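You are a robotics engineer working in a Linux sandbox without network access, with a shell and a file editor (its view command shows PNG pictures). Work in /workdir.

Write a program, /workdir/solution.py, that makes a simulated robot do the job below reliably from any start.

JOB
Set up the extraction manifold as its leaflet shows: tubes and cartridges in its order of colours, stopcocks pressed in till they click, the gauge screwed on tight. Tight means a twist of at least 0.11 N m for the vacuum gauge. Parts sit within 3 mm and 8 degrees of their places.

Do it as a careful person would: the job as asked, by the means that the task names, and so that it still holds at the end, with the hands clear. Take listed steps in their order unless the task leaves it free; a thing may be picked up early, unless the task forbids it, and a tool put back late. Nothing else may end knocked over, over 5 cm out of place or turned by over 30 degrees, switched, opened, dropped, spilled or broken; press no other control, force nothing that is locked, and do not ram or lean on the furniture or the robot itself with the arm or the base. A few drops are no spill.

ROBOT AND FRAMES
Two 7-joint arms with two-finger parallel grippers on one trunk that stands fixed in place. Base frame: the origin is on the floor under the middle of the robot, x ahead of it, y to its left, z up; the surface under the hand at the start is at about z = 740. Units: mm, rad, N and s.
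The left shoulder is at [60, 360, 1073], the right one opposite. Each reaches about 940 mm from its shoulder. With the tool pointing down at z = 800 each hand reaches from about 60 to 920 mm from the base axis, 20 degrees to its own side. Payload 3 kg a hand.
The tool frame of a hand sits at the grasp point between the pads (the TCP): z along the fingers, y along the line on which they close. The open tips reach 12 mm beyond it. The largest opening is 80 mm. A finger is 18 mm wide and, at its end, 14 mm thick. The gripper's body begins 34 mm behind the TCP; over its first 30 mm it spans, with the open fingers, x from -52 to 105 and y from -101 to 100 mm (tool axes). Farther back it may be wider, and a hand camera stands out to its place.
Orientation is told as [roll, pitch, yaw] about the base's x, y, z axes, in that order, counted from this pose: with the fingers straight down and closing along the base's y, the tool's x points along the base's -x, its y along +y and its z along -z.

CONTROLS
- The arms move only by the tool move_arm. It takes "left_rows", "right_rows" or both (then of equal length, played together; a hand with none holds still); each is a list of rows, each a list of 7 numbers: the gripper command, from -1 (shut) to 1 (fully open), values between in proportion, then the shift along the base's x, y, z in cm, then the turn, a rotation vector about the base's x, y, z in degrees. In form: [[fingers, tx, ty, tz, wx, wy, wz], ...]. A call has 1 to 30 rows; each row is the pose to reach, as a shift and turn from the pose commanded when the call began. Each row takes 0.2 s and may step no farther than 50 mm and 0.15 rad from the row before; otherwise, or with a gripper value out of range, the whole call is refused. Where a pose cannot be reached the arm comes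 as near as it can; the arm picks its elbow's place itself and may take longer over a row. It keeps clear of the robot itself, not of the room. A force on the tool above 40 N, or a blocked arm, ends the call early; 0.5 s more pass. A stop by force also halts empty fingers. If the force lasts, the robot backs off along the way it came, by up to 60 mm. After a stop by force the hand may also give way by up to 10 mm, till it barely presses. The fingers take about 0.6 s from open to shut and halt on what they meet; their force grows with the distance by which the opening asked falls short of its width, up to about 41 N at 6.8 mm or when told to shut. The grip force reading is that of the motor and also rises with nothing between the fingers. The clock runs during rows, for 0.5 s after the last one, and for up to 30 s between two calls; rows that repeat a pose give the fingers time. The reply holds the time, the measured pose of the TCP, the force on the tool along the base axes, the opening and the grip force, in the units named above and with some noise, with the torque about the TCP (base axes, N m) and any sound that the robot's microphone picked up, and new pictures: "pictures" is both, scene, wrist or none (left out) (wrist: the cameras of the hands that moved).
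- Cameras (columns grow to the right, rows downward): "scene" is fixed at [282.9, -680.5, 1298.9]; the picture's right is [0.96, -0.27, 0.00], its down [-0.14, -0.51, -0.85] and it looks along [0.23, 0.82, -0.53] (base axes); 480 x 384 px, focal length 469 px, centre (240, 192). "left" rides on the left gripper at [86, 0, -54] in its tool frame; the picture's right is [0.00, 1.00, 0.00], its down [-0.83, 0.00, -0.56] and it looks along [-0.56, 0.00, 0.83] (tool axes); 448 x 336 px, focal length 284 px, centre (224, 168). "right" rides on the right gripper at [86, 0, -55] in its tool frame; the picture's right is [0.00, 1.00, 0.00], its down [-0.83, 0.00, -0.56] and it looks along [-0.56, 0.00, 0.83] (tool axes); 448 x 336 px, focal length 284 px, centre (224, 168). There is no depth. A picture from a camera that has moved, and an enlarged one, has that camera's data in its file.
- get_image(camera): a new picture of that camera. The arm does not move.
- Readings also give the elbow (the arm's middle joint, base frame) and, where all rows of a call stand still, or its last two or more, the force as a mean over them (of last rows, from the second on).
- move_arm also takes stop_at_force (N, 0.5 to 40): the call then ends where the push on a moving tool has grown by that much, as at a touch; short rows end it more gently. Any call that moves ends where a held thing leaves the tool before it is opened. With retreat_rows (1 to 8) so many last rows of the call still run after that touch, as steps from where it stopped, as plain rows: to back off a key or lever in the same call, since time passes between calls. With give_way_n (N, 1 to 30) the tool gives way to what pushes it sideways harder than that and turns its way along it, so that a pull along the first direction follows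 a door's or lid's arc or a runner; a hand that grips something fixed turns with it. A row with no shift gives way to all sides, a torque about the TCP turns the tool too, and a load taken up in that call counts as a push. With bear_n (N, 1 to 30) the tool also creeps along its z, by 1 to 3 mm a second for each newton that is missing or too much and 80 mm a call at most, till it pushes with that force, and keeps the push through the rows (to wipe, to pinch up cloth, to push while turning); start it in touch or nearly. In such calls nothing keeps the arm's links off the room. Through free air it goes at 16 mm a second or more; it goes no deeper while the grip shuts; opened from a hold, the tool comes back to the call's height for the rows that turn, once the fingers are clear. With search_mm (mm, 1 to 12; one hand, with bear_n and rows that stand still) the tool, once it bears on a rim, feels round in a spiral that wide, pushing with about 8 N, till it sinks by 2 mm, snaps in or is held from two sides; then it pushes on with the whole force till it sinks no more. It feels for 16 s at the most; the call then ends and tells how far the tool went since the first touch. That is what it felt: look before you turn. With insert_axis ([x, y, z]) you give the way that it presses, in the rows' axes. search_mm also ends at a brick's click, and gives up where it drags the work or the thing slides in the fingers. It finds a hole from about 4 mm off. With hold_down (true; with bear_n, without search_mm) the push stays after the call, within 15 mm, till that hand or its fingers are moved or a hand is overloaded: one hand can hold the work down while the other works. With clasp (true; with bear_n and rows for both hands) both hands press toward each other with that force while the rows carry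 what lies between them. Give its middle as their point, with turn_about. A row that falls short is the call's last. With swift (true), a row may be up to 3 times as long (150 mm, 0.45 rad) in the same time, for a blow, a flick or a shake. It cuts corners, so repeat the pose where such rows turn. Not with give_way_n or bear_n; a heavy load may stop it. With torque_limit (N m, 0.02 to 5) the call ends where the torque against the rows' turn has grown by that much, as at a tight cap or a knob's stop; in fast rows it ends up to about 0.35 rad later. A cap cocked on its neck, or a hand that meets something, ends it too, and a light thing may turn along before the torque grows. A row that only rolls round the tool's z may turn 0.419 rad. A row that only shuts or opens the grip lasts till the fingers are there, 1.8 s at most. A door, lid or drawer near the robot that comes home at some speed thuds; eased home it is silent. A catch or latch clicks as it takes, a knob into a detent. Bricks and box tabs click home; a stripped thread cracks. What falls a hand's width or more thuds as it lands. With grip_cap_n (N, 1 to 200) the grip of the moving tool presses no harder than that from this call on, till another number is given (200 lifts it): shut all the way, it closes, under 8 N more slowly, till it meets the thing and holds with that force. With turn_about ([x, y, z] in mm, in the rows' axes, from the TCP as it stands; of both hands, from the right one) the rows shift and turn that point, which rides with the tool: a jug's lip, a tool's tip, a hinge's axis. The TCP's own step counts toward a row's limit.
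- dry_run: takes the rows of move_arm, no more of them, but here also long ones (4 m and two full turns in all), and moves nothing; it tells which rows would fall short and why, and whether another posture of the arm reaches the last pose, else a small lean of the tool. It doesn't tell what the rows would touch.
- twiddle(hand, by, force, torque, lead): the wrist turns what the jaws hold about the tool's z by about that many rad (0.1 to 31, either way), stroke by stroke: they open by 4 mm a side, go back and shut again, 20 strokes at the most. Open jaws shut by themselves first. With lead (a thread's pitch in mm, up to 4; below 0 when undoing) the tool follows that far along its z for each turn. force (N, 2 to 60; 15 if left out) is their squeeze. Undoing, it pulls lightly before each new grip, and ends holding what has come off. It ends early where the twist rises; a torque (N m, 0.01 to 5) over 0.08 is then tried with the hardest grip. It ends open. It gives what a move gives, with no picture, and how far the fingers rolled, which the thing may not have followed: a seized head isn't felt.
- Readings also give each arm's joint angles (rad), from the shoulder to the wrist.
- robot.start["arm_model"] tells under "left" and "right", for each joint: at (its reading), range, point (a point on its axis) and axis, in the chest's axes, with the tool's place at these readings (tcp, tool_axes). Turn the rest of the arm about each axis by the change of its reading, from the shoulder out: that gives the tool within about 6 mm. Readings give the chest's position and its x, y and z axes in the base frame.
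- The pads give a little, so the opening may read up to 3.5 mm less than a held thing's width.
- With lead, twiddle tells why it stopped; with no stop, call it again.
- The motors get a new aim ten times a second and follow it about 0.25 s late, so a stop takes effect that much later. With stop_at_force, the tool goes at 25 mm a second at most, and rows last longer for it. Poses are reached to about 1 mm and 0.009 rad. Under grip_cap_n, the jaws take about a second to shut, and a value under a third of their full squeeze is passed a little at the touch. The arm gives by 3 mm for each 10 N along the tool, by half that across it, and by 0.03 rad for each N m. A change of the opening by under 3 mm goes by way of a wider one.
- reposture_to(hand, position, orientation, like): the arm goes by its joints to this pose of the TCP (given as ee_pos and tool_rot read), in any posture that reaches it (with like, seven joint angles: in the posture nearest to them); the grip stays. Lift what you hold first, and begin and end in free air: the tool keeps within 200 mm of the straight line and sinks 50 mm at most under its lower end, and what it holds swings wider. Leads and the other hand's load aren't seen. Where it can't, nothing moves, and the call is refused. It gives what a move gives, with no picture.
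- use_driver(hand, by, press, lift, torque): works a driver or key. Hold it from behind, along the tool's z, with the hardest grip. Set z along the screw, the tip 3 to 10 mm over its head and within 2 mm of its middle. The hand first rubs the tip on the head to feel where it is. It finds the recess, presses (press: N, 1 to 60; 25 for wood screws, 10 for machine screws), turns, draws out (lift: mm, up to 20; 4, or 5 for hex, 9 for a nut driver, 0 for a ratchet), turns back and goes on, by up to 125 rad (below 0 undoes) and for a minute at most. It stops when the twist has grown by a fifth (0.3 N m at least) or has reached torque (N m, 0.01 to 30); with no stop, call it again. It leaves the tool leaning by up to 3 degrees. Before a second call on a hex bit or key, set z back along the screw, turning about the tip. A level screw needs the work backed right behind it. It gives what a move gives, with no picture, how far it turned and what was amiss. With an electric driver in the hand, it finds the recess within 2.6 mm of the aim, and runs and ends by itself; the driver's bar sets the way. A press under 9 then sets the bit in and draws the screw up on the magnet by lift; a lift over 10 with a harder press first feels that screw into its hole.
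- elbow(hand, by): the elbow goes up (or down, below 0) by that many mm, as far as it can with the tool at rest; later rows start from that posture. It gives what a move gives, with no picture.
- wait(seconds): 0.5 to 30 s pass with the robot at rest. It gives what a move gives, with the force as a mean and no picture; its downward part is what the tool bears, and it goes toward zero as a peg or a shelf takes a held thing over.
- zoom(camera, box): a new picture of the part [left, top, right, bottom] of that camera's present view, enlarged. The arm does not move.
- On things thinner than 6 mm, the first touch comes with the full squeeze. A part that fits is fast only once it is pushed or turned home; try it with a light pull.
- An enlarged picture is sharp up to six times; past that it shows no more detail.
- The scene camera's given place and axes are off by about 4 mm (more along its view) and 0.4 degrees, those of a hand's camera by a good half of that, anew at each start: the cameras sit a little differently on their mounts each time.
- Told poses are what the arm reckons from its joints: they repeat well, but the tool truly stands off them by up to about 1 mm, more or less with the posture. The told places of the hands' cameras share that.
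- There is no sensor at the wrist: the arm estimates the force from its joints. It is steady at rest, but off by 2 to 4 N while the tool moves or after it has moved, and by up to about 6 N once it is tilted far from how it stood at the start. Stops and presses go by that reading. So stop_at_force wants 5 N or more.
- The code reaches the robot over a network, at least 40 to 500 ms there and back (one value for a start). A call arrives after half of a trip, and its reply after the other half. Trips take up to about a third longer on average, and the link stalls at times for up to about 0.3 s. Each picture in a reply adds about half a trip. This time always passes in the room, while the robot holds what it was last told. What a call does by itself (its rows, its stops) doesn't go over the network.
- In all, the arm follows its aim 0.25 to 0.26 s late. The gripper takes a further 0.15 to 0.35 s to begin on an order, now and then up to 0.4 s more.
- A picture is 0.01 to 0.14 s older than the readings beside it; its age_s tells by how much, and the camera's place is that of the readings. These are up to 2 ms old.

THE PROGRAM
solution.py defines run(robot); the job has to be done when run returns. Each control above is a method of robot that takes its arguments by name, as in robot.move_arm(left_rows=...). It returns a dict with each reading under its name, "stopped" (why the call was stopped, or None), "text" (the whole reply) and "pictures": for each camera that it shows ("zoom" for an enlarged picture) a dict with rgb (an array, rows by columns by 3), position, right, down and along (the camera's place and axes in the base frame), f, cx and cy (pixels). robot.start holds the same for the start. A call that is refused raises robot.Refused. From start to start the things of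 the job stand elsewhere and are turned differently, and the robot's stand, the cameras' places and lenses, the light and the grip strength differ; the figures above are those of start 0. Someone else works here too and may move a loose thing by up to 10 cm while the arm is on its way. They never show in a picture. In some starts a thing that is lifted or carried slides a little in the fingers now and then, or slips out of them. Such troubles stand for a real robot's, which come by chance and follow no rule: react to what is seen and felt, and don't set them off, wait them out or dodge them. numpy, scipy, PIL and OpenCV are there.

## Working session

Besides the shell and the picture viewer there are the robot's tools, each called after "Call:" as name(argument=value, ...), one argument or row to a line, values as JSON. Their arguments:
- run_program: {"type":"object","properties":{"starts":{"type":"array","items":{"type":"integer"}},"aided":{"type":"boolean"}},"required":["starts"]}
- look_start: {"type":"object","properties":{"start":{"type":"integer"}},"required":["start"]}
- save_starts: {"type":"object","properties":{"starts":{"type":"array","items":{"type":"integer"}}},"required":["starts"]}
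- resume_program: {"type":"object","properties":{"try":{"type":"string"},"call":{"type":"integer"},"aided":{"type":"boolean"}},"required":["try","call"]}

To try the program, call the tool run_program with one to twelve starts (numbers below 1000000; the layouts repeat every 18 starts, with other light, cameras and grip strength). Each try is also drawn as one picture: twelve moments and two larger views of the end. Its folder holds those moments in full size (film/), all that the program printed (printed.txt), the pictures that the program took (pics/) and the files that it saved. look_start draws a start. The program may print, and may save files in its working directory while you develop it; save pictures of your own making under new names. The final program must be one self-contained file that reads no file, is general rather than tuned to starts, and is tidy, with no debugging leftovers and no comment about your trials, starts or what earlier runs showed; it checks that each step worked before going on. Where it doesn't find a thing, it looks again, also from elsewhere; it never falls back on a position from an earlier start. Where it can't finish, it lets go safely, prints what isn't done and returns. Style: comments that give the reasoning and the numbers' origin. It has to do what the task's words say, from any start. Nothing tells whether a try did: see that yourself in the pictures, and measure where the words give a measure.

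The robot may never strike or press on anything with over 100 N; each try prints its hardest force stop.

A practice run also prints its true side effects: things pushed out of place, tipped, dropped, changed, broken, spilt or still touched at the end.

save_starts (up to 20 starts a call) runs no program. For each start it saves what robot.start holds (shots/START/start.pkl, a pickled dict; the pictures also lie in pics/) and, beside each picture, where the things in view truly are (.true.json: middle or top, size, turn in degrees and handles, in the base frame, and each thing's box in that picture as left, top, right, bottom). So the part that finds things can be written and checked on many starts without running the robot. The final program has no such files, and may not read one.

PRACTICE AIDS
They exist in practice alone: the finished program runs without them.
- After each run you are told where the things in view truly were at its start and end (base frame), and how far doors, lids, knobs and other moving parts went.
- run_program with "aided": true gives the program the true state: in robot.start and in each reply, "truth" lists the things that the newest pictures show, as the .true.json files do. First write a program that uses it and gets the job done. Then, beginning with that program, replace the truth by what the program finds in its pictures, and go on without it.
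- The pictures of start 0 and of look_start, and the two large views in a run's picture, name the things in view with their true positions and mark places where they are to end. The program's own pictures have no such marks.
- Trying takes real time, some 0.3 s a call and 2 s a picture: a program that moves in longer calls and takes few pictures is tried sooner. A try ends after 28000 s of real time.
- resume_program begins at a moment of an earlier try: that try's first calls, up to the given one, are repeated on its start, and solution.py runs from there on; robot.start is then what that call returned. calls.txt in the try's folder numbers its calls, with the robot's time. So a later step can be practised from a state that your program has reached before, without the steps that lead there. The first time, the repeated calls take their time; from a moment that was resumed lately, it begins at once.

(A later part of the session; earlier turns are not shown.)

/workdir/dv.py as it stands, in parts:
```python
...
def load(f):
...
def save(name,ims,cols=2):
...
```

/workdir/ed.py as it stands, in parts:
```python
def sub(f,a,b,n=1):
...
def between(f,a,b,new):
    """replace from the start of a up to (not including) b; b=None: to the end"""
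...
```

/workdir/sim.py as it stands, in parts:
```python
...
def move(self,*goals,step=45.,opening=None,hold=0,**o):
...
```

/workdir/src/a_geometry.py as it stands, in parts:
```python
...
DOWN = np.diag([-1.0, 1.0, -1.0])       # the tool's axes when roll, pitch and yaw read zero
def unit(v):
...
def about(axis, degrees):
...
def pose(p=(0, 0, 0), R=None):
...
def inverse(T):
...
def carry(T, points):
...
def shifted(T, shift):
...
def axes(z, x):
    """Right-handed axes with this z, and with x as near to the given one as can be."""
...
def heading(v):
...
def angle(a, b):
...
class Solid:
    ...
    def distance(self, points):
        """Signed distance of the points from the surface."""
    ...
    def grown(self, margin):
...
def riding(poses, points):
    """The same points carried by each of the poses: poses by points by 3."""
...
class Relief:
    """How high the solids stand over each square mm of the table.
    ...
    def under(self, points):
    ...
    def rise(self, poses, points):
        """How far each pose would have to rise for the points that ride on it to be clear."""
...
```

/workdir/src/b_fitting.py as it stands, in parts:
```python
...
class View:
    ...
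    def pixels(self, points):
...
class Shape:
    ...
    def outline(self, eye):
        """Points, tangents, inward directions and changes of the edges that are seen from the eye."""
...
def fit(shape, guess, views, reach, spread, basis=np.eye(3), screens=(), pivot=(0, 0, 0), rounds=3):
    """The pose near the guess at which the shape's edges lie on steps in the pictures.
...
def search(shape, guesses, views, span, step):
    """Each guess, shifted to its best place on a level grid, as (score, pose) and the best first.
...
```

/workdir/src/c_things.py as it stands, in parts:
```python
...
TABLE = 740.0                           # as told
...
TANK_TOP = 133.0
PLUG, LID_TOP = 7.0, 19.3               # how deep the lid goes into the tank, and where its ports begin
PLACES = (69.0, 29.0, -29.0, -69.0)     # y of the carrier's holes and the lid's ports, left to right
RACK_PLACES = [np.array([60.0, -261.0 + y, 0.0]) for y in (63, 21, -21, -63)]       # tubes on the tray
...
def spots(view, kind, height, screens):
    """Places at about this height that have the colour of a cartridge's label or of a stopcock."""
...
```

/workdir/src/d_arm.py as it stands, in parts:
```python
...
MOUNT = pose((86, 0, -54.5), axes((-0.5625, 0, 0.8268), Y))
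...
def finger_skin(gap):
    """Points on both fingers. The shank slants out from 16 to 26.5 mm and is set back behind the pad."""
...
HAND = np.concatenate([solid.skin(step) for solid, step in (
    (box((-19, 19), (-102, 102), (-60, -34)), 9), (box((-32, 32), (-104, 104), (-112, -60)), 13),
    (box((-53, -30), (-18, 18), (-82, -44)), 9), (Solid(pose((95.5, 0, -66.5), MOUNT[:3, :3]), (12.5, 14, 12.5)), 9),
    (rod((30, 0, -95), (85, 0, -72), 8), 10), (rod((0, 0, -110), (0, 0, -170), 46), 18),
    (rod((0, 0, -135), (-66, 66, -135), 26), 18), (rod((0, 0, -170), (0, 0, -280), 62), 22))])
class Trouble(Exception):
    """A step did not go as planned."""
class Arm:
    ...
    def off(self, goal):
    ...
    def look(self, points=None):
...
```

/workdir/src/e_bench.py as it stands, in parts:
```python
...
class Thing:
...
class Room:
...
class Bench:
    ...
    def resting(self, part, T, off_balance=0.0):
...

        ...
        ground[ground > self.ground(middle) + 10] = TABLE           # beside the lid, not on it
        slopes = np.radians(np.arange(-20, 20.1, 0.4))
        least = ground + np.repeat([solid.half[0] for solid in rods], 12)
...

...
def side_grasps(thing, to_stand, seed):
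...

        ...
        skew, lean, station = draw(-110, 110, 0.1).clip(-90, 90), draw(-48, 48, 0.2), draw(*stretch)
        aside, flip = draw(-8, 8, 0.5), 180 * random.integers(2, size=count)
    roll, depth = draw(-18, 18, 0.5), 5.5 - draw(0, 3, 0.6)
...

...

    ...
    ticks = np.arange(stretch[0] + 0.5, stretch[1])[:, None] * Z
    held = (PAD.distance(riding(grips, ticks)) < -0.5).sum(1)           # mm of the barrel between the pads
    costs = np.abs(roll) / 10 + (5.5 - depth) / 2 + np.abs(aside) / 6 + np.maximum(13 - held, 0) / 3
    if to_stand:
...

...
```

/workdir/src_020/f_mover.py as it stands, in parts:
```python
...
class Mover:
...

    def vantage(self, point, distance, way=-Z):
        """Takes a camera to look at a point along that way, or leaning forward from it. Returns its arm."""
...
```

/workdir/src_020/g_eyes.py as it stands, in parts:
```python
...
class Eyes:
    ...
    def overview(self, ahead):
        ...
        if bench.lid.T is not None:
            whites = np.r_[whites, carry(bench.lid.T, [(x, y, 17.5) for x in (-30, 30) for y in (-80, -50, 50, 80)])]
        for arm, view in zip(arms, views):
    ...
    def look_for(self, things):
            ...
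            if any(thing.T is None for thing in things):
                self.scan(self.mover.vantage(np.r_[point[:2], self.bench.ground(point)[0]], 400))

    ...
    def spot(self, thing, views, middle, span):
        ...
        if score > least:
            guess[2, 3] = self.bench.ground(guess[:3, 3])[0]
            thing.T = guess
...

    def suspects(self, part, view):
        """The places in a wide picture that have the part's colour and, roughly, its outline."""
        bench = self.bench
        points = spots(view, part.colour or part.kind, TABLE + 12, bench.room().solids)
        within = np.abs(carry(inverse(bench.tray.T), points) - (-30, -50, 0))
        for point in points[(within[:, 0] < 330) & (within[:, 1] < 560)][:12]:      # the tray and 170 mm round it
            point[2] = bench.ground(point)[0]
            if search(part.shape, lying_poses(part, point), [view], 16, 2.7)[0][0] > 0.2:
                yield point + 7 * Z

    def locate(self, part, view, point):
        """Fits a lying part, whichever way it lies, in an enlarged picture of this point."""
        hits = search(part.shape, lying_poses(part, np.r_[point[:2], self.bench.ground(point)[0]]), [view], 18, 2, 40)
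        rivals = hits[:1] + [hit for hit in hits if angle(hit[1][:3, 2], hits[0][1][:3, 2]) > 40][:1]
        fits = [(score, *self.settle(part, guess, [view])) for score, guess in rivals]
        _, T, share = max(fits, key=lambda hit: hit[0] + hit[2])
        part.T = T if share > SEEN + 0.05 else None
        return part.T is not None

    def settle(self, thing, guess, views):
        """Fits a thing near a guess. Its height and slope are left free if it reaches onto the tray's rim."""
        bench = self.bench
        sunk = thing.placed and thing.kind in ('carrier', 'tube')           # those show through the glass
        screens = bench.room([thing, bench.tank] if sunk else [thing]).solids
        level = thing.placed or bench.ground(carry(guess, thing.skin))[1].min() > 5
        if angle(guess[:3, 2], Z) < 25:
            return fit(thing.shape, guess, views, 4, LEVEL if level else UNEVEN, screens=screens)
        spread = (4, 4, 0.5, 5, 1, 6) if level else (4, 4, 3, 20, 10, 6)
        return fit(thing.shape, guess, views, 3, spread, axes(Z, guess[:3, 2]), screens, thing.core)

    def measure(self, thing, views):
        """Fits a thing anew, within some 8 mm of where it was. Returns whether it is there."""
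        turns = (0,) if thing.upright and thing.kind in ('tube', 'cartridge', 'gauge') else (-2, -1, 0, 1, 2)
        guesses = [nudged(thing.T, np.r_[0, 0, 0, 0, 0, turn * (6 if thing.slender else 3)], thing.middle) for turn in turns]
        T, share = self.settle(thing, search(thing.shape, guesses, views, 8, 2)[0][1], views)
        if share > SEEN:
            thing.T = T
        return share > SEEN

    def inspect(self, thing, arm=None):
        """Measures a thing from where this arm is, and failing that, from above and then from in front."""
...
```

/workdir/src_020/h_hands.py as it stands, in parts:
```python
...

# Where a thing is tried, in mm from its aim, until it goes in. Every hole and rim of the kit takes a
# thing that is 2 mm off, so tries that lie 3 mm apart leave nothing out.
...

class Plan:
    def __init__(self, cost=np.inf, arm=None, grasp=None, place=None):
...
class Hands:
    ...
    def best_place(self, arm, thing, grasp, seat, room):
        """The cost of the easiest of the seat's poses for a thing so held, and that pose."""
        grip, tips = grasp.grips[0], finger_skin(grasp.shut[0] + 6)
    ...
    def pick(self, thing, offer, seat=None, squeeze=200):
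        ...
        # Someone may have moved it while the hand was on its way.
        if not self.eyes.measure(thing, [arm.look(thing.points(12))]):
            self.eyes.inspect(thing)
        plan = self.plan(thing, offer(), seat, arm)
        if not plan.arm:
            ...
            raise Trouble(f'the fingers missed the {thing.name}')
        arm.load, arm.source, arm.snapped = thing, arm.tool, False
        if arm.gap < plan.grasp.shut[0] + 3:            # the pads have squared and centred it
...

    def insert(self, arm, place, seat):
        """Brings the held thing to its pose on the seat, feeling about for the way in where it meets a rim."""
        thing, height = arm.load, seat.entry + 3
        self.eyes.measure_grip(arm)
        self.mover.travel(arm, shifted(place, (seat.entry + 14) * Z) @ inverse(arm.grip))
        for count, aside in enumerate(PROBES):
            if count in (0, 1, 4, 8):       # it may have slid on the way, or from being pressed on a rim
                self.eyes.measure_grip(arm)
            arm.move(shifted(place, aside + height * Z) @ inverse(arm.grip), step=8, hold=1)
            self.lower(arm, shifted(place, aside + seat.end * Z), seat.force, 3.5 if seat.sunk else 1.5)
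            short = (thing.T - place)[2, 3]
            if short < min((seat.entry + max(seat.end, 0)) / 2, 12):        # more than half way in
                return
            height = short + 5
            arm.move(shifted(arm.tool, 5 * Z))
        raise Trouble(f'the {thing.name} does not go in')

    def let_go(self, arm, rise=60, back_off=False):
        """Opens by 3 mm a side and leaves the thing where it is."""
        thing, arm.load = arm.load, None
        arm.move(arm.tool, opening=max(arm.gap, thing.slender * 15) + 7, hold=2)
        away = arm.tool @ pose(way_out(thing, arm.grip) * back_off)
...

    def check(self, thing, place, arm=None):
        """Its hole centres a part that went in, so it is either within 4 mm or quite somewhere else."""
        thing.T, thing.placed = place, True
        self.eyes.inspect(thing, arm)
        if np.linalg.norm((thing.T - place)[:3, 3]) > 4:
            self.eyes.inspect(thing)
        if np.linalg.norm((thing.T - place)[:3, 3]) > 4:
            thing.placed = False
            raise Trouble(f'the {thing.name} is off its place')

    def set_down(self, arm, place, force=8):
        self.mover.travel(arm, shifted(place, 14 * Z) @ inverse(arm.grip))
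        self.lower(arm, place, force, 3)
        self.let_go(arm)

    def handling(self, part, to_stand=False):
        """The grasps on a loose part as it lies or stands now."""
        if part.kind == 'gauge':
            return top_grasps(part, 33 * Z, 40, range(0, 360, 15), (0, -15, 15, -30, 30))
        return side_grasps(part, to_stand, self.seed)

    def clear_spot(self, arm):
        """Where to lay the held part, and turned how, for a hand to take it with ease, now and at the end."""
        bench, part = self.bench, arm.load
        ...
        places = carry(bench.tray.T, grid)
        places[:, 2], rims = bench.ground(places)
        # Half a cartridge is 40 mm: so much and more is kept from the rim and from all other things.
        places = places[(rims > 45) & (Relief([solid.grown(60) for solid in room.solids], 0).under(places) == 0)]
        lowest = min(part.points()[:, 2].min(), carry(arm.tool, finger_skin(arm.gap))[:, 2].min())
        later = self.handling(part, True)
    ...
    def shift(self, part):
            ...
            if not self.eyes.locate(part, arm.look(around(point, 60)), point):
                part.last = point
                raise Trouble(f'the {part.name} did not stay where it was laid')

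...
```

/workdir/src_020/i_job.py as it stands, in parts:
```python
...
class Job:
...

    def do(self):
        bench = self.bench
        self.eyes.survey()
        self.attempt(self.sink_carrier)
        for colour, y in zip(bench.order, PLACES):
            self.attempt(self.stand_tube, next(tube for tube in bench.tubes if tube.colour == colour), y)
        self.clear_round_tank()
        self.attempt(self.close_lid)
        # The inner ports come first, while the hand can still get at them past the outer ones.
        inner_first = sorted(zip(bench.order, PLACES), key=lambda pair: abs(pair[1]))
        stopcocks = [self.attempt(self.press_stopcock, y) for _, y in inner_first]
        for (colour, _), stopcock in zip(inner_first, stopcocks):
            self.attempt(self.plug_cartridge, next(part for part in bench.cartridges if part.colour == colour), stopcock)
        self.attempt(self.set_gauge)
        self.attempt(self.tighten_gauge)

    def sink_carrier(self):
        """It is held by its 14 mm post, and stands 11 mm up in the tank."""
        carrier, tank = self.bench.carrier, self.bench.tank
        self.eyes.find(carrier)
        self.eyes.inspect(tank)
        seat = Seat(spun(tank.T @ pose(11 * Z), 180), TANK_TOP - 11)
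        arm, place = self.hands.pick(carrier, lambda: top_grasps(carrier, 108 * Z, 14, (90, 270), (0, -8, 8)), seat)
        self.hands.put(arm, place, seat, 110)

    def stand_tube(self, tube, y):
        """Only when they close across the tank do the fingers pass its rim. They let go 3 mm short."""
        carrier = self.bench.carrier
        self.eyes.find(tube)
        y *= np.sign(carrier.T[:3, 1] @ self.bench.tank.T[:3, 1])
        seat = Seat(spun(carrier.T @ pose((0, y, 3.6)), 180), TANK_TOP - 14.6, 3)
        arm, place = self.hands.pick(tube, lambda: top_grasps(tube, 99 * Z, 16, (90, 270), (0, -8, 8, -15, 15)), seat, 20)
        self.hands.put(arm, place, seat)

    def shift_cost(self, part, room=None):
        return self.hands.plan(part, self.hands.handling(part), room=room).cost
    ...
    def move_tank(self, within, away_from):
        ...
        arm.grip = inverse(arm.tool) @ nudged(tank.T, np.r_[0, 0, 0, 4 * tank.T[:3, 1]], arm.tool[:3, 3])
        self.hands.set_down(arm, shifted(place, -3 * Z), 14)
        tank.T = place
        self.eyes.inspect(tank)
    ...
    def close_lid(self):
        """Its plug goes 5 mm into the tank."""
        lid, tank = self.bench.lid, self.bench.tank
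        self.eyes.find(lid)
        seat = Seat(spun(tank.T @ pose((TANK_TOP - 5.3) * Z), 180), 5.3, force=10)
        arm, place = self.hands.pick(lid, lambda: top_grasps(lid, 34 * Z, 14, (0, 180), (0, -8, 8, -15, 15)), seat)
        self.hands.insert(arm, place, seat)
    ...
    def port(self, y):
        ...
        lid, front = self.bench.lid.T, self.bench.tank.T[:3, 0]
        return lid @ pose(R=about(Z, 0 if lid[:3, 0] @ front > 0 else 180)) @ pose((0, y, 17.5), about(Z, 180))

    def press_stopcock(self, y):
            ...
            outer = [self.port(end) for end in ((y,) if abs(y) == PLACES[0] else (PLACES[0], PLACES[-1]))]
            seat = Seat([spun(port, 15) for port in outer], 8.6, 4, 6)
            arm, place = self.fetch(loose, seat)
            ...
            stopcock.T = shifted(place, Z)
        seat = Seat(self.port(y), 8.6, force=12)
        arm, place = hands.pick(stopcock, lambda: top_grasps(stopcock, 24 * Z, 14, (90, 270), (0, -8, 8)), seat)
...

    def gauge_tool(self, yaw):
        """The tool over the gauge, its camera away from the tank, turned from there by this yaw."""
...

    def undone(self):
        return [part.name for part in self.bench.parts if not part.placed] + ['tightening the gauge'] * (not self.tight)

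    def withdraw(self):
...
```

```bash
cd /workdir && python - <<'EOF'
from ed import *
sub('e',"aside, flip = draw(-8, 8, 0.5)","aside, flip = draw(-6, 6, 0.5)")
sub('e',"""    held = (PAD.distance(riding(grips, ticks)) < -0.5).sum(1)           # mm of the barrel between the pads
""","""    held = np.min([(PAD.distance(riding(T, ticks)) < -0.5).sum(1)       # mm of the barrel between the pads
                   for T in (grips, np.linalg.inv(taken) @ thing.T)], 0)
""")
# ---- eyes
sub('g',"self.bench.ground(point)[0]], 400))","self.bench.ground(point)], 400))")
sub('g',"guess[2, 3] = self.bench.ground(guess[:3, 3])[0]","guess[2, 3] = self.bench.ground(guess[:3, 3])")
between('g','    def suspects(self','    def inspect(self','''    def suspects(self, part, view):
        """The places in a wide picture that have the part's colour and, roughly, its outline."""
        bench = self.bench
        for floor in [TABLE + 4] + [bench.ground(bench.lid.middle)] * bench.lid.placed if bench.lid.placed else [TABLE + 4]:
            points = spots(view, part.colour or part.kind, floor + 8, bench.room([part]).solids)
            within = np.abs(carry(inverse(bench.tray.T), points) - (-30, -50, 0)) < (330, 560, np.inf)
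            for point in points[within.all(1) & (np.abs(bench.ground(points) - floor) < 8)][:12]:
                if search(part.shape, bench.lying_poses(part, point), [view], 16, 2.7)[0][0] > 0.2:
                    yield point

    def locate(self, part, view, point):
        """Fits a lying part near this point, whichever way it lies. Returns whether it is there.

        Its middle looks the same from both ends, so the best find is set against the best one the other way round.
        """
        bench, fits = self.bench, []
        hits = search(part.shape, bench.lying_poses(part, point), [view], 18, 2)
        for score, guess in (hits[0], next(hit for hit in hits if angle(hit[1][:3, 2], hits[0][1][:3, 2]) > 120)):
            level = bench.level(carry(guess, part.skin))
            for off_balance in (0,) if level else (-7, 7):
                # It is moved along the line of sight until it has the height at which it would rest.
                height = carry(bench.resting(part, guess, off_balance), part.core)[2]
                middle = carry(guess, part.core)
                T = bench.resting(part, shifted(guess, view.point(view.pixels(middle), height) - middle), off_balance)
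                spread = (4, 4, 0.5, 5, 1, 6) if level else (4, 4, 1.5, 20, 4, 6)
                fits.append((score, *fit(part.shape, T, [view], 3, spread, axes(Z, T[:3, 2]), bench.room([part]).solids,
                                         part.core)))
        _, T, share = max(fits, key=lambda hit: hit[0] + 2 * hit[2])
        if share > SEEN + 0.05:
            part.T = T
        return share > SEEN + 0.05

    def measure(self, thing, views):
        """Fits a thing anew, within some 8 mm of where it was. Returns whether it is there."""
        bench = self.bench
        if not thing.upright:
            return self.locate(thing, views[0], thing.middle)
        turns = {'stopcock': range(-12, 13, 6), 'tank': range(-6, 7, 3), 'lid': range(-6, 7, 3),
                 'carrier': range(-6, 7, 3)}.get(thing.kind, (0,))
        guesses = [thing.T @ pose(R=about(Z, turn)) for turn in turns]
        sunk = thing.placed and thing.kind in ('carrier', 'tube')           # those show through the glass
        # Its height is known, unless it reaches onto the tray's rim or has yet to be shown to sit right down.
        level = thing.kind != 'cartridge' and (thing.placed or bench.level(thing.points(3)))
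        T, share = fit(thing.shape, search(thing.shape, guesses, views, 8, 2)[0][1], views, 4, LEVEL if level else UNEVEN,
                       screens=bench.room([thing, bench.tank] if sunk else [thing]).solids)
        if share > SEEN:
            thing.T = T
        return share > SEEN

''')
sub('g',"for floor in [TABLE + 4] + [bench.ground(bench.lid.middle)] * bench.lid.placed if bench.lid.placed else [TABLE + 4]:",
        "for floor in (TABLE + 4, bench.ground(bench.lid.middle)) if bench.lid.placed else (TABLE + 4,):")
between('g','    def inspect(self',None,'''    def confirm(self, thing, arm):
        """Measures a thing from where this arm is. Returns whether it is there."""
        return self.measure(thing, [arm.look(thing.points(12 if thing.upright else 22))])

    def inspect(self, thing, arm=None):
        """Measures a thing from where this arm is, and failing that, from above and then from in front."""
        if arm and self.confirm(thing, arm):
            return
        for way in (unit((0.8, 0, -0.6)), -Z) if thing.slender and thing.upright else (-Z, unit((0.4, 0, -0.9))):
            if self.confirm(thing, self.mover.vantage(thing.middle, 200 if thing.slender else 320, way)):
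                return
        thing.lose()
        raise Trouble(f'the {thing.name} is not where it should be')

    def measure_grip(self, arm, socket=None):
        """Fits the held thing in the hand, where it lies square between the pads but may have slid.

        The stopcock that it is to go into is fitted in the same picture, so that the errors of arm
        and camera drop out of the way from one to the other.
        """
        thing, fits = arm.load, []
        view = arm.look(np.concatenate([part.points(6) for part in (thing, socket) if part]))
        basis = axes(thing.T[:3, 2], np.cross(arm.tool[:3, 1], thing.T[:3, 2]))
        for reach, slide, swing in ((2, 1.5, 3), (7, 4, 8)):
            spread = (slide, 0.4, slide, 0.7, swing, 15 if thing.kind == 'stopcock' else 0.7)
            fits.append(fit(thing.shape, thing.T, [view], reach, spread, basis, (), carry(inverse(arm.grip), 3.35 * Z), 4))
        # The far-reaching fit may be drawn to edges behind the thing, so it counts only if it is clearly better.
        T, share = fits[fits[1][1] > fits[0][1] + 0.06]
        if share > SEEN:
            thing.T, arm.grip = T, inverse(arm.tool) @ T
        if socket:          # the picture tells least about how far away it is
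            T, share = fit(socket.shape, socket.T, [view], 3, (0.8, 2, 1, 0.1, 0.1, 3), axes(Z, view.camera[:3, 2]),
                           self.bench.room([socket, self.bench.lid]).solids, rounds=4)
            socket.T = T if share > SEEN else socket.T
''')
# ---- hands
between('h','# Where a thing is tried','class Plan','''# Where a thing is tried until it goes in, in mm ahead and aside of its aim as the camera sees it. The
# narrowest sockets take a tip that is 1.5 mm off, so tries that lie 2.1 mm apart leave nothing out.
PROBES = [0 * X, 0 * X] + [2.1 * about(Z, turn) @ X for turn in (0, 180, 60, 240, 120, 300)] + [
    3.7 * about(Z, turn) @ X for turn in (0, 180, 30, 210, 150, 330, 90, 270)]


class Seat:
    """The poses in which a thing may be put, and the stopcock that they are on, if any. `entry` tells how
    far over them the thing can first meet a rim, and `end` to where it is lowered: under them, if it is to bear."""

    def __init__(self, poses_, entry, end=-3.0, force=8.0, socket=None):
        self.poses, self.entry, self.end, self.force = np.reshape(poses_, (-1, 4, 4)), entry, end, force
        self.socket = socket
        self.sunk = entry > 100         # in the tank, which the relief takes for solid


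''')
sub('h',"""        if not self.eyes.measure(thing, [arm.look(thing.points(12))]):
            self.eyes.inspect(thing)
""","""        self.eyes.inspect(thing, arm)
""")
sub('h',"arm.load, arm.source, arm.snapped = thing, arm.tool, False","arm.load, arm.source = thing, arm.tool")
between('h','    def insert(self','    def let_go','''    def insert(self, arm, place, seat):
        """Brings the held thing to its pose on the seat, feeling about for the way in where it meets a rim."""
        thing, height = arm.load, seat.entry + 3
        self.eyes.measure_grip(arm)
        self.mover.travel(arm, shifted(place, (seat.entry + 12) * Z) @ inverse(arm.grip))
        facing = axes(Z, (arm.tool @ arm.mount)[:3, 2])
        for aside in PROBES:
            self.eyes.measure_grip(arm, seat.socket)        # it may slide on the way, or from being pressed on a rim
            if seat.socket:
                place = pose(carry(seat.socket.T, 25 * Z), place[:3, :3])
            aim = shifted(place, facing @ aside)
            arm.move(shifted(aim, height * Z) @ inverse(arm.grip), step=8, hold=1)
            self.lower(arm, shifted(aim, seat.end * Z), seat.force, 3.5 if seat.sunk else 1.5)
            short = (thing.T - place)[2, 3]
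            if short < min((seat.entry + max(seat.end, 0)) / 2, 12):        # more than half way in
                return
            height = max(short, min(seat.entry, short + 5)) + 4
            arm.move(shifted(arm.tool, (height - short) * Z))
        raise Trouble(f'the {thing.name} does not go in')

''')
between('h','    def set_down(self','    def handling','''    def set_down(self, arm, place, force=8):
        self.mover.travel(arm, shifted(place, 16 * Z) @ inverse(arm.grip))
        self.lower(arm, place, force, 3)
        self.let_go(arm)

    def press(self, top):
        """Presses down on a point with the ends of the fingers, at 12 N."""
        arm, tool = self.mover.handiest(spun(pose(top + 16 * Z, DOWN), 30), self.bench.room())
        self.mover.travel(arm, shifted(tool, 10 * Z), 4)
        arm.move(shifted(tool, -14 * Z), step=2, stop_at_force=12)
        arm.move(shifted(tool, 30 * Z), step=15)

''')
sub('h',"""        places[:, 2], rims = bench.ground(places)
        # Half a cartridge is 40 mm: so much and more is kept from the rim and from all other things.
        places = places[(rims > 45) & (Relief([solid.grown(60) for solid in room.solids], 0).under(places) == 0)]
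""","""        places[:, 2] = bench.ground(places)
        # Half a cartridge is 40 mm: so much and more is kept from the rim and from all other things.
        places = places[bench.level(places[:, None] + 50 * spun(pose(), 30)[:, :3, 0])
                        & (Relief([solid.grown(60) for solid in room.solids], 0).under(places) == 0)]
""")
sub('h',"""                part.last = point
""","""                part.lose()
""")
# ---- mover
between('f','    def vantage(self',None,'''    def handiest(self, tools, room):
        """The arm that takes one of these tool poses most easily, and that pose; no arm if none can."""
        costs = np.array([strain(arm, tools, room) + [arm.off(tool) / 200 for tool in tools] for arm in self.arms])
        if not np.isfinite(costs).any():
            raise Trouble('no hand can get there')
        which, k = np.unravel_index(costs.argmin(), costs.shape)
        return self.arms[which], tools[k]

    def vantage(self, point, distance, way=-Z):
        """Takes a camera to look at a point along that way, or leaning forward from it. Returns its arm."""
        room, points = self.bench.room(), np.concatenate([HAND, finger_skin(80)])
        for lean in (0, 0.25, 0.5):
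            along = unit(way + lean * X)
            tools = spun(pose(point - distance * along, axes(along, Y)), 30) @ inverse(MOUNT)
            try:
                arm, tool = self.handiest(tools[room.relief(20).rise(tools, points) < 0], room)
            except Trouble:
                continue
            self.travel(arm, tool)
            return arm
        raise Trouble('no hand can get there to look')
''')
sub('f',"and that pose; no arm if none can.","and that pose.")
# ---- job
between('i','    def do(self):','    def sink_carrier','''    def do(self):
        """Goes through the leaflet's steps, and once more through those that the last look finds undone."""
        bench = self.bench
        self.eyes.survey()
        self.attempt(self.sink_carrier)
        for colour, y in zip(bench.order, PLACES):
            self.attempt(self.stand_tube, next(tube for tube in bench.tubes if tube.colour == colour), y)
        self.clear_round_tank()
        self.attempt(self.close_lid)
        # The inner ports come first, while the hand can still get at them past the outer ones.
        inner_first = sorted(zip(bench.order, PLACES), key=lambda pair: abs(pair[1]))
        for _ in range(2):
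            for _, y in inner_first:
                if not self.stopcock_at(y):
                    self.attempt(self.press_stopcock, y)
            for colour, y in inner_first:
                cartridge = next(part for part in bench.cartridges if part.colour == colour)
                if not cartridge.placed:
                    self.attempt(self.plug_cartridge, cartridge, y)
            self.attempt(self.click_again)
            if not bench.gauge.placed:
                self.attempt(self.set_gauge)
                self.attempt(self.tighten_gauge)
            self.review()

''')
sub('i',"""        self.eyes.find(tube)
        y *=""","""        self.eyes.find(tube)
        if not tube.upright:
            self.rack_tube(tube)
        y *=""")
sub('i',"""    def shift_cost(self""",'''    def rack_tube(self, tube):
        """Stands a fallen tube in a free hole of its rack, from where it can be taken from above."""
        taken = [other.T[:3, 3] for other in self.bench.tubes if other.T is not None and other.upright]
        feet = [foot for foot in carry(self.bench.tray.T, RACK_PLACES)
                if all(np.linalg.norm(foot - other) > 20 for other in taken)]
        seat = Seat([spun(pose(foot), 15) for foot in feet], 26, 1, 10)
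        self.hands.put(*self.fetch([tube], seat), seat)
        tube.T, tube.placed = pose(tube.T[:3, 3], self.bench.tray.T[:3, :3]), False

    def shift_cost(self''')
sub('i',"""        self.hands.set_down(arm, shifted(place, -3 * Z), 14)
""","""        # Under that weight the arm also sags by 5 mm, and so much further must it go to be rid of it.
        self.hands.set_down(arm, shifted(place, -6 * Z), 30)
""")
sub('i','''        """Its plug goes 5 mm into the tank."""
''','')
sub('i',"Seat(spun(tank.T @ pose((TANK_TOP - 5.3) * Z), 180), 5.3, force=10)","Seat(spun(tank.T @ pose((TANK_TOP - PLUG) * Z), 180), PLUG, force=10)")
sub('i',"top_grasps(lid, 34 * Z,","top_grasps(lid, 35.5 * Z,")
sub('i',"pose((0, y, 17.5), about(Z, 180))\n",'''pose((0, y, LID_TOP), about(Z, 180))

    def stopcock_at(self, y):
        return next((part for part in self.bench.stopcocks
                     if part.placed and np.linalg.norm((part.T - self.port(y))[:3, 3]) < 10), None)

    def unclicked(self):
        """How many of the stopcocks in the lid have, by ear, not clicked in or come loose again."""
        return sum(part.placed for part in self.bench.stopcocks) - sum(arm.clicks for arm in self.mover.arms)
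''')
sub('g',"[(x, y, 17.5) for x in (-30, 30)","[(x, y, LID_TOP) for x in (-30, 30)")
sub('i',"for port in outer], 8.6, 4, 6)","for port in outer], 8.8, 4, 13)")
between('i',"        seat = Seat(self.port(y), 8.6","    def gauge_tool",'''        seat = Seat(self.port(y), 8.8, force=13)
        arm, place = hands.pick(stopcock, lambda: top_grasps(stopcock, 24 * Z, 14, (90, 270), (0, -8, 8)), seat)
        clicks = arm.clicks
        hands.insert(arm, place, seat)
        if arm.clicks == clicks:
            hands.lower(arm, shifted(stopcock.T, -6 * Z), 20, 1.5)
        hands.let_go(arm)
        hands.check(stopcock, place, arm)
        if self.unclicked() > 0:
            hands.press(carry(stopcock.T, 25 * Z))

    def plug_cartridge(self, cartridge, y):
        """Its tip goes 10 mm into the stopcock, till its shoulder bears."""
        self.eyes.find(cartridge)
        stopcock = self.stopcock_at(y)
        seat = Seat(spun(stopcock.T @ pose(25 * Z), 15), 9.8, force=14, socket=stopcock)
        self.hands.put(*self.fetch([cartridge], seat), seat)

    def click_again(self):
        """A push from the side can pop a stopcock out of its catch; one on its cartridge clicks it back in."""
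        for cartridge in self.bench.cartridges:
            if self.unclicked() > 0:
                self.hands.press(carry(cartridge.T, 66 * Z))

''')
sub('i',"""    def undone(self):
        return [part.name for part in self.bench.parts if not part.placed] + ['tightening the gauge'] * (not self.tight)
""",'''    def review(self):
        """Looks at the manifold from the front, for anything that later work has knocked off it."""
        bench = self.bench
        arm = self.mover.vantage(carry(bench.tank.T, (0, -30, 170)), 300, unit((0.75, 0, -0.65)))
        for part in (*bench.stopcocks, *bench.cartridges, bench.gauge):
            try:
                self.hands.check(part, part.T, arm)
            except Trouble as trouble:
                print(f'Trouble: {trouble}.')

    def undone(self):
        return ([part.name for part in self.bench.parts if not part.placed]
                + ['clicking every stopcock in'] * (self.unclicked() > 0) + ['tightening the gauge'] * (not self.tight))
''')
sub('i',"""        for _ in range(2):
            for _, y in inner_first:""","""        for _ in range(2):
            for colour, y in inner_first:""")
sub('i',"""            self.review()
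""","""            self.review()
            if not self.undone():
                break
""")
EOF
cat sim.py; grep -n "lying_poses\|ground(" src/*.py | grep -v "def "
```

```text
"""Kinematic dry run of the job's planning with perfect sight. usage: sim.py layouts... (>=100: random layout)"""
import sys; sys.path.insert(0,'/workdir')
from dev import *
import traceback
class Rob(FakeRobot):
    class Refused(Exception): pass
    def twiddle(s,**k): return None
S=type('S',(),{})
def move(self,*goals,step=45.,opening=None,hold=0,**o):
    if opening is not None: self.opening=min(opening,80); self.gap=self.opening if opening>0 else S.shut
    last=self.tool; room=S.b.room([self.load]) if 'stop_at_force' not in o else None
    for g in goals:
        S.t+=.2*(int(max(np.linalg.norm((g-last)[:3,3])/step,np.linalg.norm(rotvec(g[:3,:3]@last[:3,:3].T))/.135))+1); last=g
        j,m=self.solve([g],self.joints)
        if m[0]<0: j,m=self.solve([g]); S.notes.append(f'IK!{sys._getframe(1).f_code.co_name}{g[:3,3].round()}{g[:3,2].round(1)}' if m[0]<0 else 'ik')
        self.joints=j[0]
    S.t+=.8+.2*hold; self.tool=goals[-1]; self.snapped=True
    if self.load: self.load.T=self.tool@self.grip
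Arm.move=move
def swing(self,g,j): self.tool,self.joints=g,j; S.notes.append('swing'); S.t+=3
Arm.swing=swing
_glide=Mover.glide
def glide(s,a,g,o=None):
    T=a.tool; r=_glide(s,a,g,o)
    if not r: S.notes.append(f'noroute{a.name[0]}{T[:3,3].round()}{T[:3,2].round(1)}->{g[:3,3].round()}{g[:3,2].round(1)}')
    return r
Mover.glide=glide
pass; Arm.look=lambda s,p=None:None
_note=Arm.note
def note(s,r):
    if r is None: s.reply={'stopped':'rose to the torque'}
    else: _note(s,r)
Arm.note=note
Eyes.survey=lambda s:None; Eyes.measure=lambda s,t,v:True; Eyes.measure_grip=lambda s,a:None
def locate(s,part,v,p):
    yaw=heading(part.T[:3,2]); c=[T for T in lying_poses(part,np.r_[p[:2],s.bench.ground(p)[0]])]
    part.T=min(c,key=lambda T:np.linalg.norm(T[:3,:3]-part.T[:3,:3])); return True
Eyes.locate=locate
_plan=Hands.plan
def plan(s,thing,grasps,seat=None,arm=None,room=None):
    p=_plan(s,thing,grasps,seat,arm,room)
    if arm and p.arm:
        S.shut=p.grasp.shut[0]; stand=thing.slender and not thing.upright and seat
        if thing.kind in('tank','gauge') or p.cost>3 or (thing.slender and not thing.upright): S.notes.append(f"{'~' if seat is None else ''}{thing.kind[0] if thing.slender else thing.kind[:4]}{arm.name[0].upper()}{p.cost:.0f}")
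    return p
Hands.plan=plan
def scatter(b,rnd):
    P=b.stopcocks+b.cartridges
    for p in P+[b.gauge]: p.T=None
    while True:
        q=carry(b.tray.T,(rnd.uniform(-225,-60),rnd.uniform(-350,200),0)); q[2],rim=b.ground(q); b.gauge.T=pose(q)
        if rim>12 and min(s.distance(b.gauge.points()).min() for s in b.room([b.gauge]).solids)>5: break
    for p in P:
        while True:
            q=carry(b.tray.T,(rnd.uniform(-235,150),rnd.uniform(-470,110),0)); q[2]=b.ground(q)[0]
            c=list(lying_poses(p,q)); p.T=c[rnd.integers(len(c))]
            if b.ground(p.points())[1].min()>3 and min(s.distance(p.points()).min() for s in b.room([p]).solids)>3: break
for i in map(int,sys.argv[1:]):
    b,A,s=fake(i%18); t0=time.time(); job=Job(Rob(s['start'])); S.notes=[]; S.t=0
    if i>=100: scatter(b,np.random.default_rng(i))
    for x in (job,job.mover,job.eyes,job.hands): x.bench=b
    S.b=b; b.order=list(COLOURS); b.home=b.tank.T
    try: job.do(); job.withdraw(); r='ok'
    except Trouble as e: r='FAIL '+str(e)+' '+str([(p.name,(p.middle-b.tray.T[:3,3])[:2].round(),round(heading(p.T[:3,2]))) for p in b.scattered()])
    except Exception: r=traceback.format_exc()
    print(i,b.tray.T[:2,3].round(),r,f'cpu {time.time()-t0:.0f} t {S.t:.0f}',*S.notes,flush=True)
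src/e_bench.py:93:        return np.ptp(self.ground(points), axis=-1) < 1
src/e_bench.py:104:        ground = self.ground(middle + np.outer(stations - balance, way))
src/e_bench.py:105:        ground[ground > self.ground(middle) + 10] = TABLE           # beside the lid, not on it
src/g_eyes.py:101:                self.scan(self.mover.vantage(np.r_[point[:2], self.bench.ground(point)], 400))
src/g_eyes.py:130:            guess[2, 3] = self.bench.ground(guess[:3, 3])
src/g_eyes.py:138:        for floor in (TABLE + 4, bench.ground(bench.lid.middle)) if bench.lid.placed else (TABLE + 4,):
src/g_eyes.py:141:            for point in points[within.all(1) & (np.abs(bench.ground(points) - floor) < 8)][:12]:
src/g_eyes.py:142:                if search(part.shape, bench.lying_poses(part, point), [view], 16, 2.7)[0][0] > 0.2:
src/g_eyes.py:151:        hits = search(part.shape, bench.lying_poses(part, point), [view], 18, 2)
src/h_hands.py:180:        places[:, 2] = bench.ground(places)
```

```bash
cd /workdir && python - <<'EOF'
from ed import *
between('h','    def check(self','    def set_down','''    def check(self, thing, place, arm=None):
        """Looks whether a thing is at its place. One that stands in a narrow socket can be nowhere near it but there."""
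        thing.T, thing.placed = place, True
        for looker in (arm, None):
            self.eyes.inspect(thing, looker)
            if thing.kind in ('stopcock', 'cartridge') or np.linalg.norm((thing.T - place)[:3, 3]) < 3.5:
                return
        thing.placed = False
        raise Trouble(f'the {thing.name} is off its place')

''')
between('i','    def review(self','    def undone','''    def review(self):
        """Looks at the manifold from the front, for parts that later work has knocked off or raised."""
        bench = self.bench
        arm = self.mover.vantage(carry(bench.tank.T, 180 * Z), 280, unit((0.85, 0, -0.5)))
        for part in (*bench.stopcocks, *bench.cartridges):
            try:
                self.eyes.inspect(part, arm)
            except Trouble as trouble:
                print(f'Trouble: {trouble}.')
        for part in bench.cartridges:
            if part.placed and part.T[2, 3] > self.port(0)[2, 3] + 25 + 2.5:
                self.hands.press(carry(part.T, 66 * Z))

''')
sub('sim.py','self.tool=goals[-1]; self.snapped=True','self.tool=goals[-1]')
sub('sim.py','Eyes.measure_grip=lambda s,a:None','Eyes.measure_grip=lambda s,a,b=None:None; Job.unclicked=lambda s:0')
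sub('sim.py',"c=[T for T in lying_poses(part,np.r_[p[:2],s.bench.ground(p)[0]])]","c=list(s.bench.lying_poses(part,p))")
sub('sim.py',"q[2],rim=b.ground(q); b.gauge.T=pose(q)","q[2]=b.ground(q); b.gauge.T=pose(q)")
sub('sim.py',"if rim>12 and","if b.level(b.gauge.points()) and")
sub('sim.py',"q[2]=b.ground(q)[0]\n            c=list(lying_poses(p,q))","q[2]=b.ground(q)\n            c=list(b.lying_poses(p,q))")
sub('sim.py',"if b.ground(p.points())[1].min()>3 and min","if min")
sub('sim.py',"Arm.look=lambda s,p=None:None","Arm.look=lambda s,p=None:None; Hands.lower=(lambda f:lambda s,a,p,force,step:None if force==20 else f(s,a,p,force,step))(Hands.lower)")
EOF
cat > tmp/a6.py <<'EOF'
from a2 import *
import time
class B(Bench):
    def room(s,but=(),finished=False): return Room(s.S,[])
KIT={2:(550,108),12:(600,8),15:(500,208),0:(550,108)}
for f,err,tilt,tt in entries('(measure|locate) .*(cartridge|stopcock)'):
    if tilt<30 or np.abs(err).max()>30: continue
    th,T0,T,V,A,S=load(f)
    if T is None: continue
    st=int(re.search(r'start(\d+)',f)[1]); b=B(); b.S=S; b.tray.T=pose((*KIT[st],746))
    true=carry(T,(0,0,29.5) if th.colour else (5,0,8))-err
    t=time.time(); ok=Eyes(b,None).locate(th,V[0],carry(T0,th.core) if 'measure' in f else T0[:3,3])
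    e=carry(th.T,(0,0,28) if th.colour else (5,0,8))-true
    if np.abs(e).max()>1.3 or np.abs(err).max()>1.5 or not ok or abs(tt-89)>2: print(f[-30:-4],th.name,ok,'old',err,tilt,'new',e.round(1),round(angle(th.T[:3,2],Z)),'true',tt,f'{time.time()-t:.1f}s')
EOF
(cd tmp && OMP_NUM_THREADS=1 python a6.py) & OMP_NUM_THREADS=1 python sim.py 5 13 0; wait
```

```text
Trouble: no hand has room to take the stopcock.
Trouble: no hand has room to take the stopcock.
Trouble: no hand has room to take the stopcock.
Trouble: no hand has room to take the stopcock.
Trouble: no hand has room to take the stopcock.
5 [500. 158.] FAIL it went wrong 5 times over [('stopcock', array([ -94., -401.]), -107), ('stopcock', array([-140.,  200.]), 30), ('stopcock', array([-181., -258.]), 68), ('stopcock', array([  30., -182.]), -78), ('red cartridge', array([-180., -379.]), 106), ('yellow cartridge', array([  94., -381.]), -168), ('green cartridge', array([-154.,   79.]), -50), ('blue cartridge', array([-127., -153.]), -8), ('gauge', array([-189.,  -52.]), 80)] cpu 44 t 249 carrL6 tankR2 ~sR2 tankR2
ns/020_start0/v0013_locate red cartridge True old [ 2.2  2.2 -1.1] 86 new [1.6 2.1 0.1] 87 true 88 0.3s
ns/020_start0/v0016_locate blue cartridge True old [-0.5  1.1 -0.3] 87 new [-0.1  1.5  0. ] 88 true 88 0.3s
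ns/020_start0/v0018_locate stopcock True old [ 0.2  0.4 -5.6] 122 new [0.4 1.3 0.3] 123 true 124 0.6s
s/020_start0/v0338_measure stopcock True old [-0.4 -0.3 -0.2] 127 new [ 0.  -1.4  0.9] 108 true 123 0.6s
s/020_start0/v0352_measure stopcock True old [-0.7  0.5  0.3] 119 new [-0.7  0.5 -0.2] 118 true 120 0.6s
s/020_start12/v0014_locate red cartridge True old [ 1.4 -1.5  0. ] 89 new [ 1.3 -1.6  0.1] 89 true 88 0.3s
s/020_start12/v0015_locate yellow cartridge True old [ 1.2 -1.5 -0.2] 88 new [ 1.2 -1.5 -0.1] 87 true 88 0.3s
s/020_start12/v0016_locate blue cartridge True old [ 0.8 -2.4 -0.1] 88 new [  6.3 -24.1  -0.3] 86 true 88 0.3s
s/020_start12/v0025_locate green cartridge True old [-24.4   5.3  -0.1] 87 new [-24.9   5.9  -0. ] 88 true 96 0.3s
s/020_start12/v0145_locate stopcock True old [ 0.1 -1.3 -0.1] 90 new [ 0.1 -1.3 -0.1] 90 true 90 0.5s
s/020_start12/v0462_locate yellow cartridge True old [ 0.4 -1.4 -0.3] 87 new [ 0.4 -1.4 -0.2] 87 true 88 0.3s
/020_start12/v0482_measure green cartridge True old [-22.1   3.   -0.4] 88 new [-0.6 -0.6 -0.2] 89 true 96 0.3s
s/020_start15/v0015_locate green cartridge True old [-4.7  2.5 -7. ] 97 new [-1.2  0.3  0.5] 98 true 97 0.3s
s/020_start15/v0017_locate stopcock True old [-1.1 -0.   1.6] 87 new [-0.3 -0.2 -0.2] 88 true 90 0.5s
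s/020_start15/v0023_locate stopcock True old [ 0.3  1.5 -0.3] 90 new [ 0.3  1.5 -0.3] 90 true 90 0.5s
/020_start15/v0313_measure green cartridge True old [-0.9 -0.6 -4.1] 95 new [-0.2 -0.1  0.7] 99 true 97 0.4s
ns/020_start2/v0013_locate yellow cartridge True old [ 0.4  2.3 -4.1] 84 new [ 1.1  1.9 -2.2] 86 true 84 0.4s
ns/020_start2/v0014_locate blue cartridge False old [1.4 2.1 0. ] 88 new [ -5.2 -13.8  26. ] 0 true 88 0.3s
ns/020_start2/v0016_locate stopcock True old [ 1.4  1.4 -0.2] 90 new [ 1.4  1.4 -0.2] 90 true 90 0.6s
ns/020_start2/v0027_locate red cartridge True old [-0.4 -1.7 -0.1] 88 new [-0.4 -1.7 -0.1] 89 true 88 0.3s
s/020_start2/v0148_measure red cartridge True old [11.6 -4.7 -0.1] 88 new [-0.1  0.3 -0.2] 88 true 88 0.3s
s/020_start2/v0150_measure red cartridge True old [11.6 -4.7 -0.1] 88 new [-0.2  0.5 -0.6] 87 true 88 0.3s
s/020_start2/v0152_measure red cartridge True old [11.6 -4.7 -0.1] 88 new [-0.5  0.4 -0.7] 88 true 88 0.3s
ns/020_start2/v0156_locate red cartridge True old [-1.5  0.  -0.1] 87 new [-1.5 -0.   0. ] 87 true 88 0.3s
s/020_start2/v0378_measure yellow cartridge True old [-0.7  0.8 -1.8] 78 new [ 0.   0.1 -0.2] 85 true 85 0.5s
ns/020_start2/v0426_locate green cartridge True old [ 2.3  0.1 -0.4] 87 new [ 2.3  0.  -0.4] 87 true 88 0.4s
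s/020_start2/v0428_measure green cartridge True old [ 0.8  0.7 -0.8] 88 new [ 1.4  0.5 -0.7] 88 true 88 0.4s
Trouble: no hand has room to take the red tube.
Trouble: no hand has room to take the red tube.
Trouble: no hand has room to take the red tube.
Trouble: no hand has room to take the red tube.
Trouble: no hand has room to take the red tube.
13 [700. 108.] FAIL it went wrong 5 times over [('stopcock', array([ -51., -390.]), 121), ('stopcock', array([  92., -127.]), -168), ('stopcock', array([-143.,    9.]), 10), ('stopcock', array([-201., -206.]), 25), ('red cartridge', array([-108., -376.]), 104), ('yellow cartridge', array([-192., -269.]), -179), ('green cartridge', array([-177., -145.]), 25), ('blue cartridge', array([-184., -101.]), -145), ('gauge', array([-182., -341.]), 90)] cpu 6 t 48
0 [550. 108.] ok cpu 133 t 730 carrR4 sR3 sR6 ~sL5 sL3 sR6 ~cL7 cR2 cL4 ~cR8 cR7 ~cR5 cR2 gaugR3
```

```bash
cd /workdir && sed -i 's/np.arange(-20, 20.1, 0.4)/np.arange(-40, 40.1, 0.4)/' src/e_bench.py && cat > tmp/a7.py <<'EOF'
from a2 import *
import dev
class B(Bench):
    def room(s,but=(),finished=False): return Room(s.S,[])
KIT={2:(550,108),12:(600,8),15:(500,208),0:(550,108)}
ims=[]
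_fit=dev.fit
for f in ['020_start12/v0016_locate','020_start12/v0025_locate','020_start2/v0014_locate','020_start12/v0482_measure','020_start0/v0338_measure','020_start2/v0013_locate']:
    th,T0,T,V,A,S=load(f'/workdir/runs/{f}.pkl')
    st=int(re.search(r'start(\d+)',f)[1]); b=B(); b.S=S; b.tray.T=pose((*KIT[st],746))
    def fit2(*a,**k):
        r=_fit(*a,**k); print('   ',round(r[1],2),carry(r[0],th.core).round(1),round(heading(r[0][:3,2])),round(angle(r[0][:3,2],Z)),round(angle(a[1][:3,2],Z))); return r
    dev.fit=fit2; p=carry(T0,th.core) if 'measure' in f else T0[:3,3]
    print(f,p,[(round(s,2),round(heading(G[:3,2]))) for s,G in search(th.shape,b.lying_poses(th,p),V,18,2)[:6]]); Eyes(b,None).locate(th,V[0],p)
    ims.append(draw(V[0],[(th.shape,th.T)],1.3))
save('a1',ims,3)
EOF
cd tmp && python a7.py
```

```text
020_start12/v0016_locate [ 556.87 -458.    747.  ] [(np.float64(0.61), -80), (np.float64(0.6), -70), (np.float64(0.57), 100), (np.float64(0.47), 110), (np.float64(0.41), 90), (np.float64(0.41), -90)]
    0.35 [ 558.1 -463.8  749.2] -78 88 88
    0.4 [ 559.7 -472.3  749.2] 104 86 88
020_start12/v0025_locate [361.   -96.66 747.  ] [(np.float64(0.4), 180), (np.float64(0.38), -170), (np.float64(0.37), -130), (np.float64(0.34), 170), (np.float64(0.32), -160), (np.float64(0.32), -120)]
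    0.16 [348.9 -98.6 749.4] 180 88 88
    0.17 [349.  -98.6 749.4] 180 88 88
    0.4 [345.9 -96.3 749.3] -10 88 88
020_start2/v0014_locate [620.76 -12.79 753.  ] [(np.float64(0.45), -40), (np.float64(0.42), -10), (np.float64(0.42), -30), (np.float64(0.41), -110), (np.float64(0.4), -20), (np.float64(0.38), 120)]
    0.14 [602.3  -1.3 755.3] -36 87 88
    0.12 [631.3 -28.7 755.3] 121 88 88
020_start12/v0482_measure [344.99 -96.57 749.14] [(np.float64(0.79), 170), (np.float64(0.56), 180), (np.float64(0.53), 160), (np.float64(0.5), -10), (np.float64(0.46), -170), (np.float64(0.43), 150)]
    0.63 [ 355.5 -100.5  748.9] 170 89 90
    0.63 [ 355.5 -100.5  748.9] 170 89 90
    0.32 [347.6 -99.1 748.9] -9 88 88
020_start0/v0338_measure [ 488.84 -257.6   747.25] [(np.float64(0.53), -70), (np.float64(0.52), -80), (np.float64(0.41), -70), (np.float64(0.4), 90), (np.float64(0.38), -90), (np.float64(0.37), 80)]
    0.33 [ 488.7 -258.4  751.5] -76 108 110
    0.33 [ 488.6 -258.4  751.7] -75 112 113
    0.11 [ 487.4 -251.8  755. ] 88 56 55
    0.12 [ 487.3 -251.3  754.4] 88 60 58
020_start2/v0013_locate [ 353.33 -118.9   753.  ] [(np.float64(0.77), 120), (np.float64(0.53), -60), (np.float64(0.52), 110), (np.float64(0.46), 130), (np.float64(0.43), -70), (np.float64(0.43), 100)]
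    0.48 [ 353.6 -115.8  754.9] 118 86 86
    0.61 [ 353.8 -115.9  755.2] 118 86 86
    0.32 [ 358.2 -122.2  757.7] -61 95 90
    0.27 [ 357.9 -122.1  757. ] -61 95 90
```

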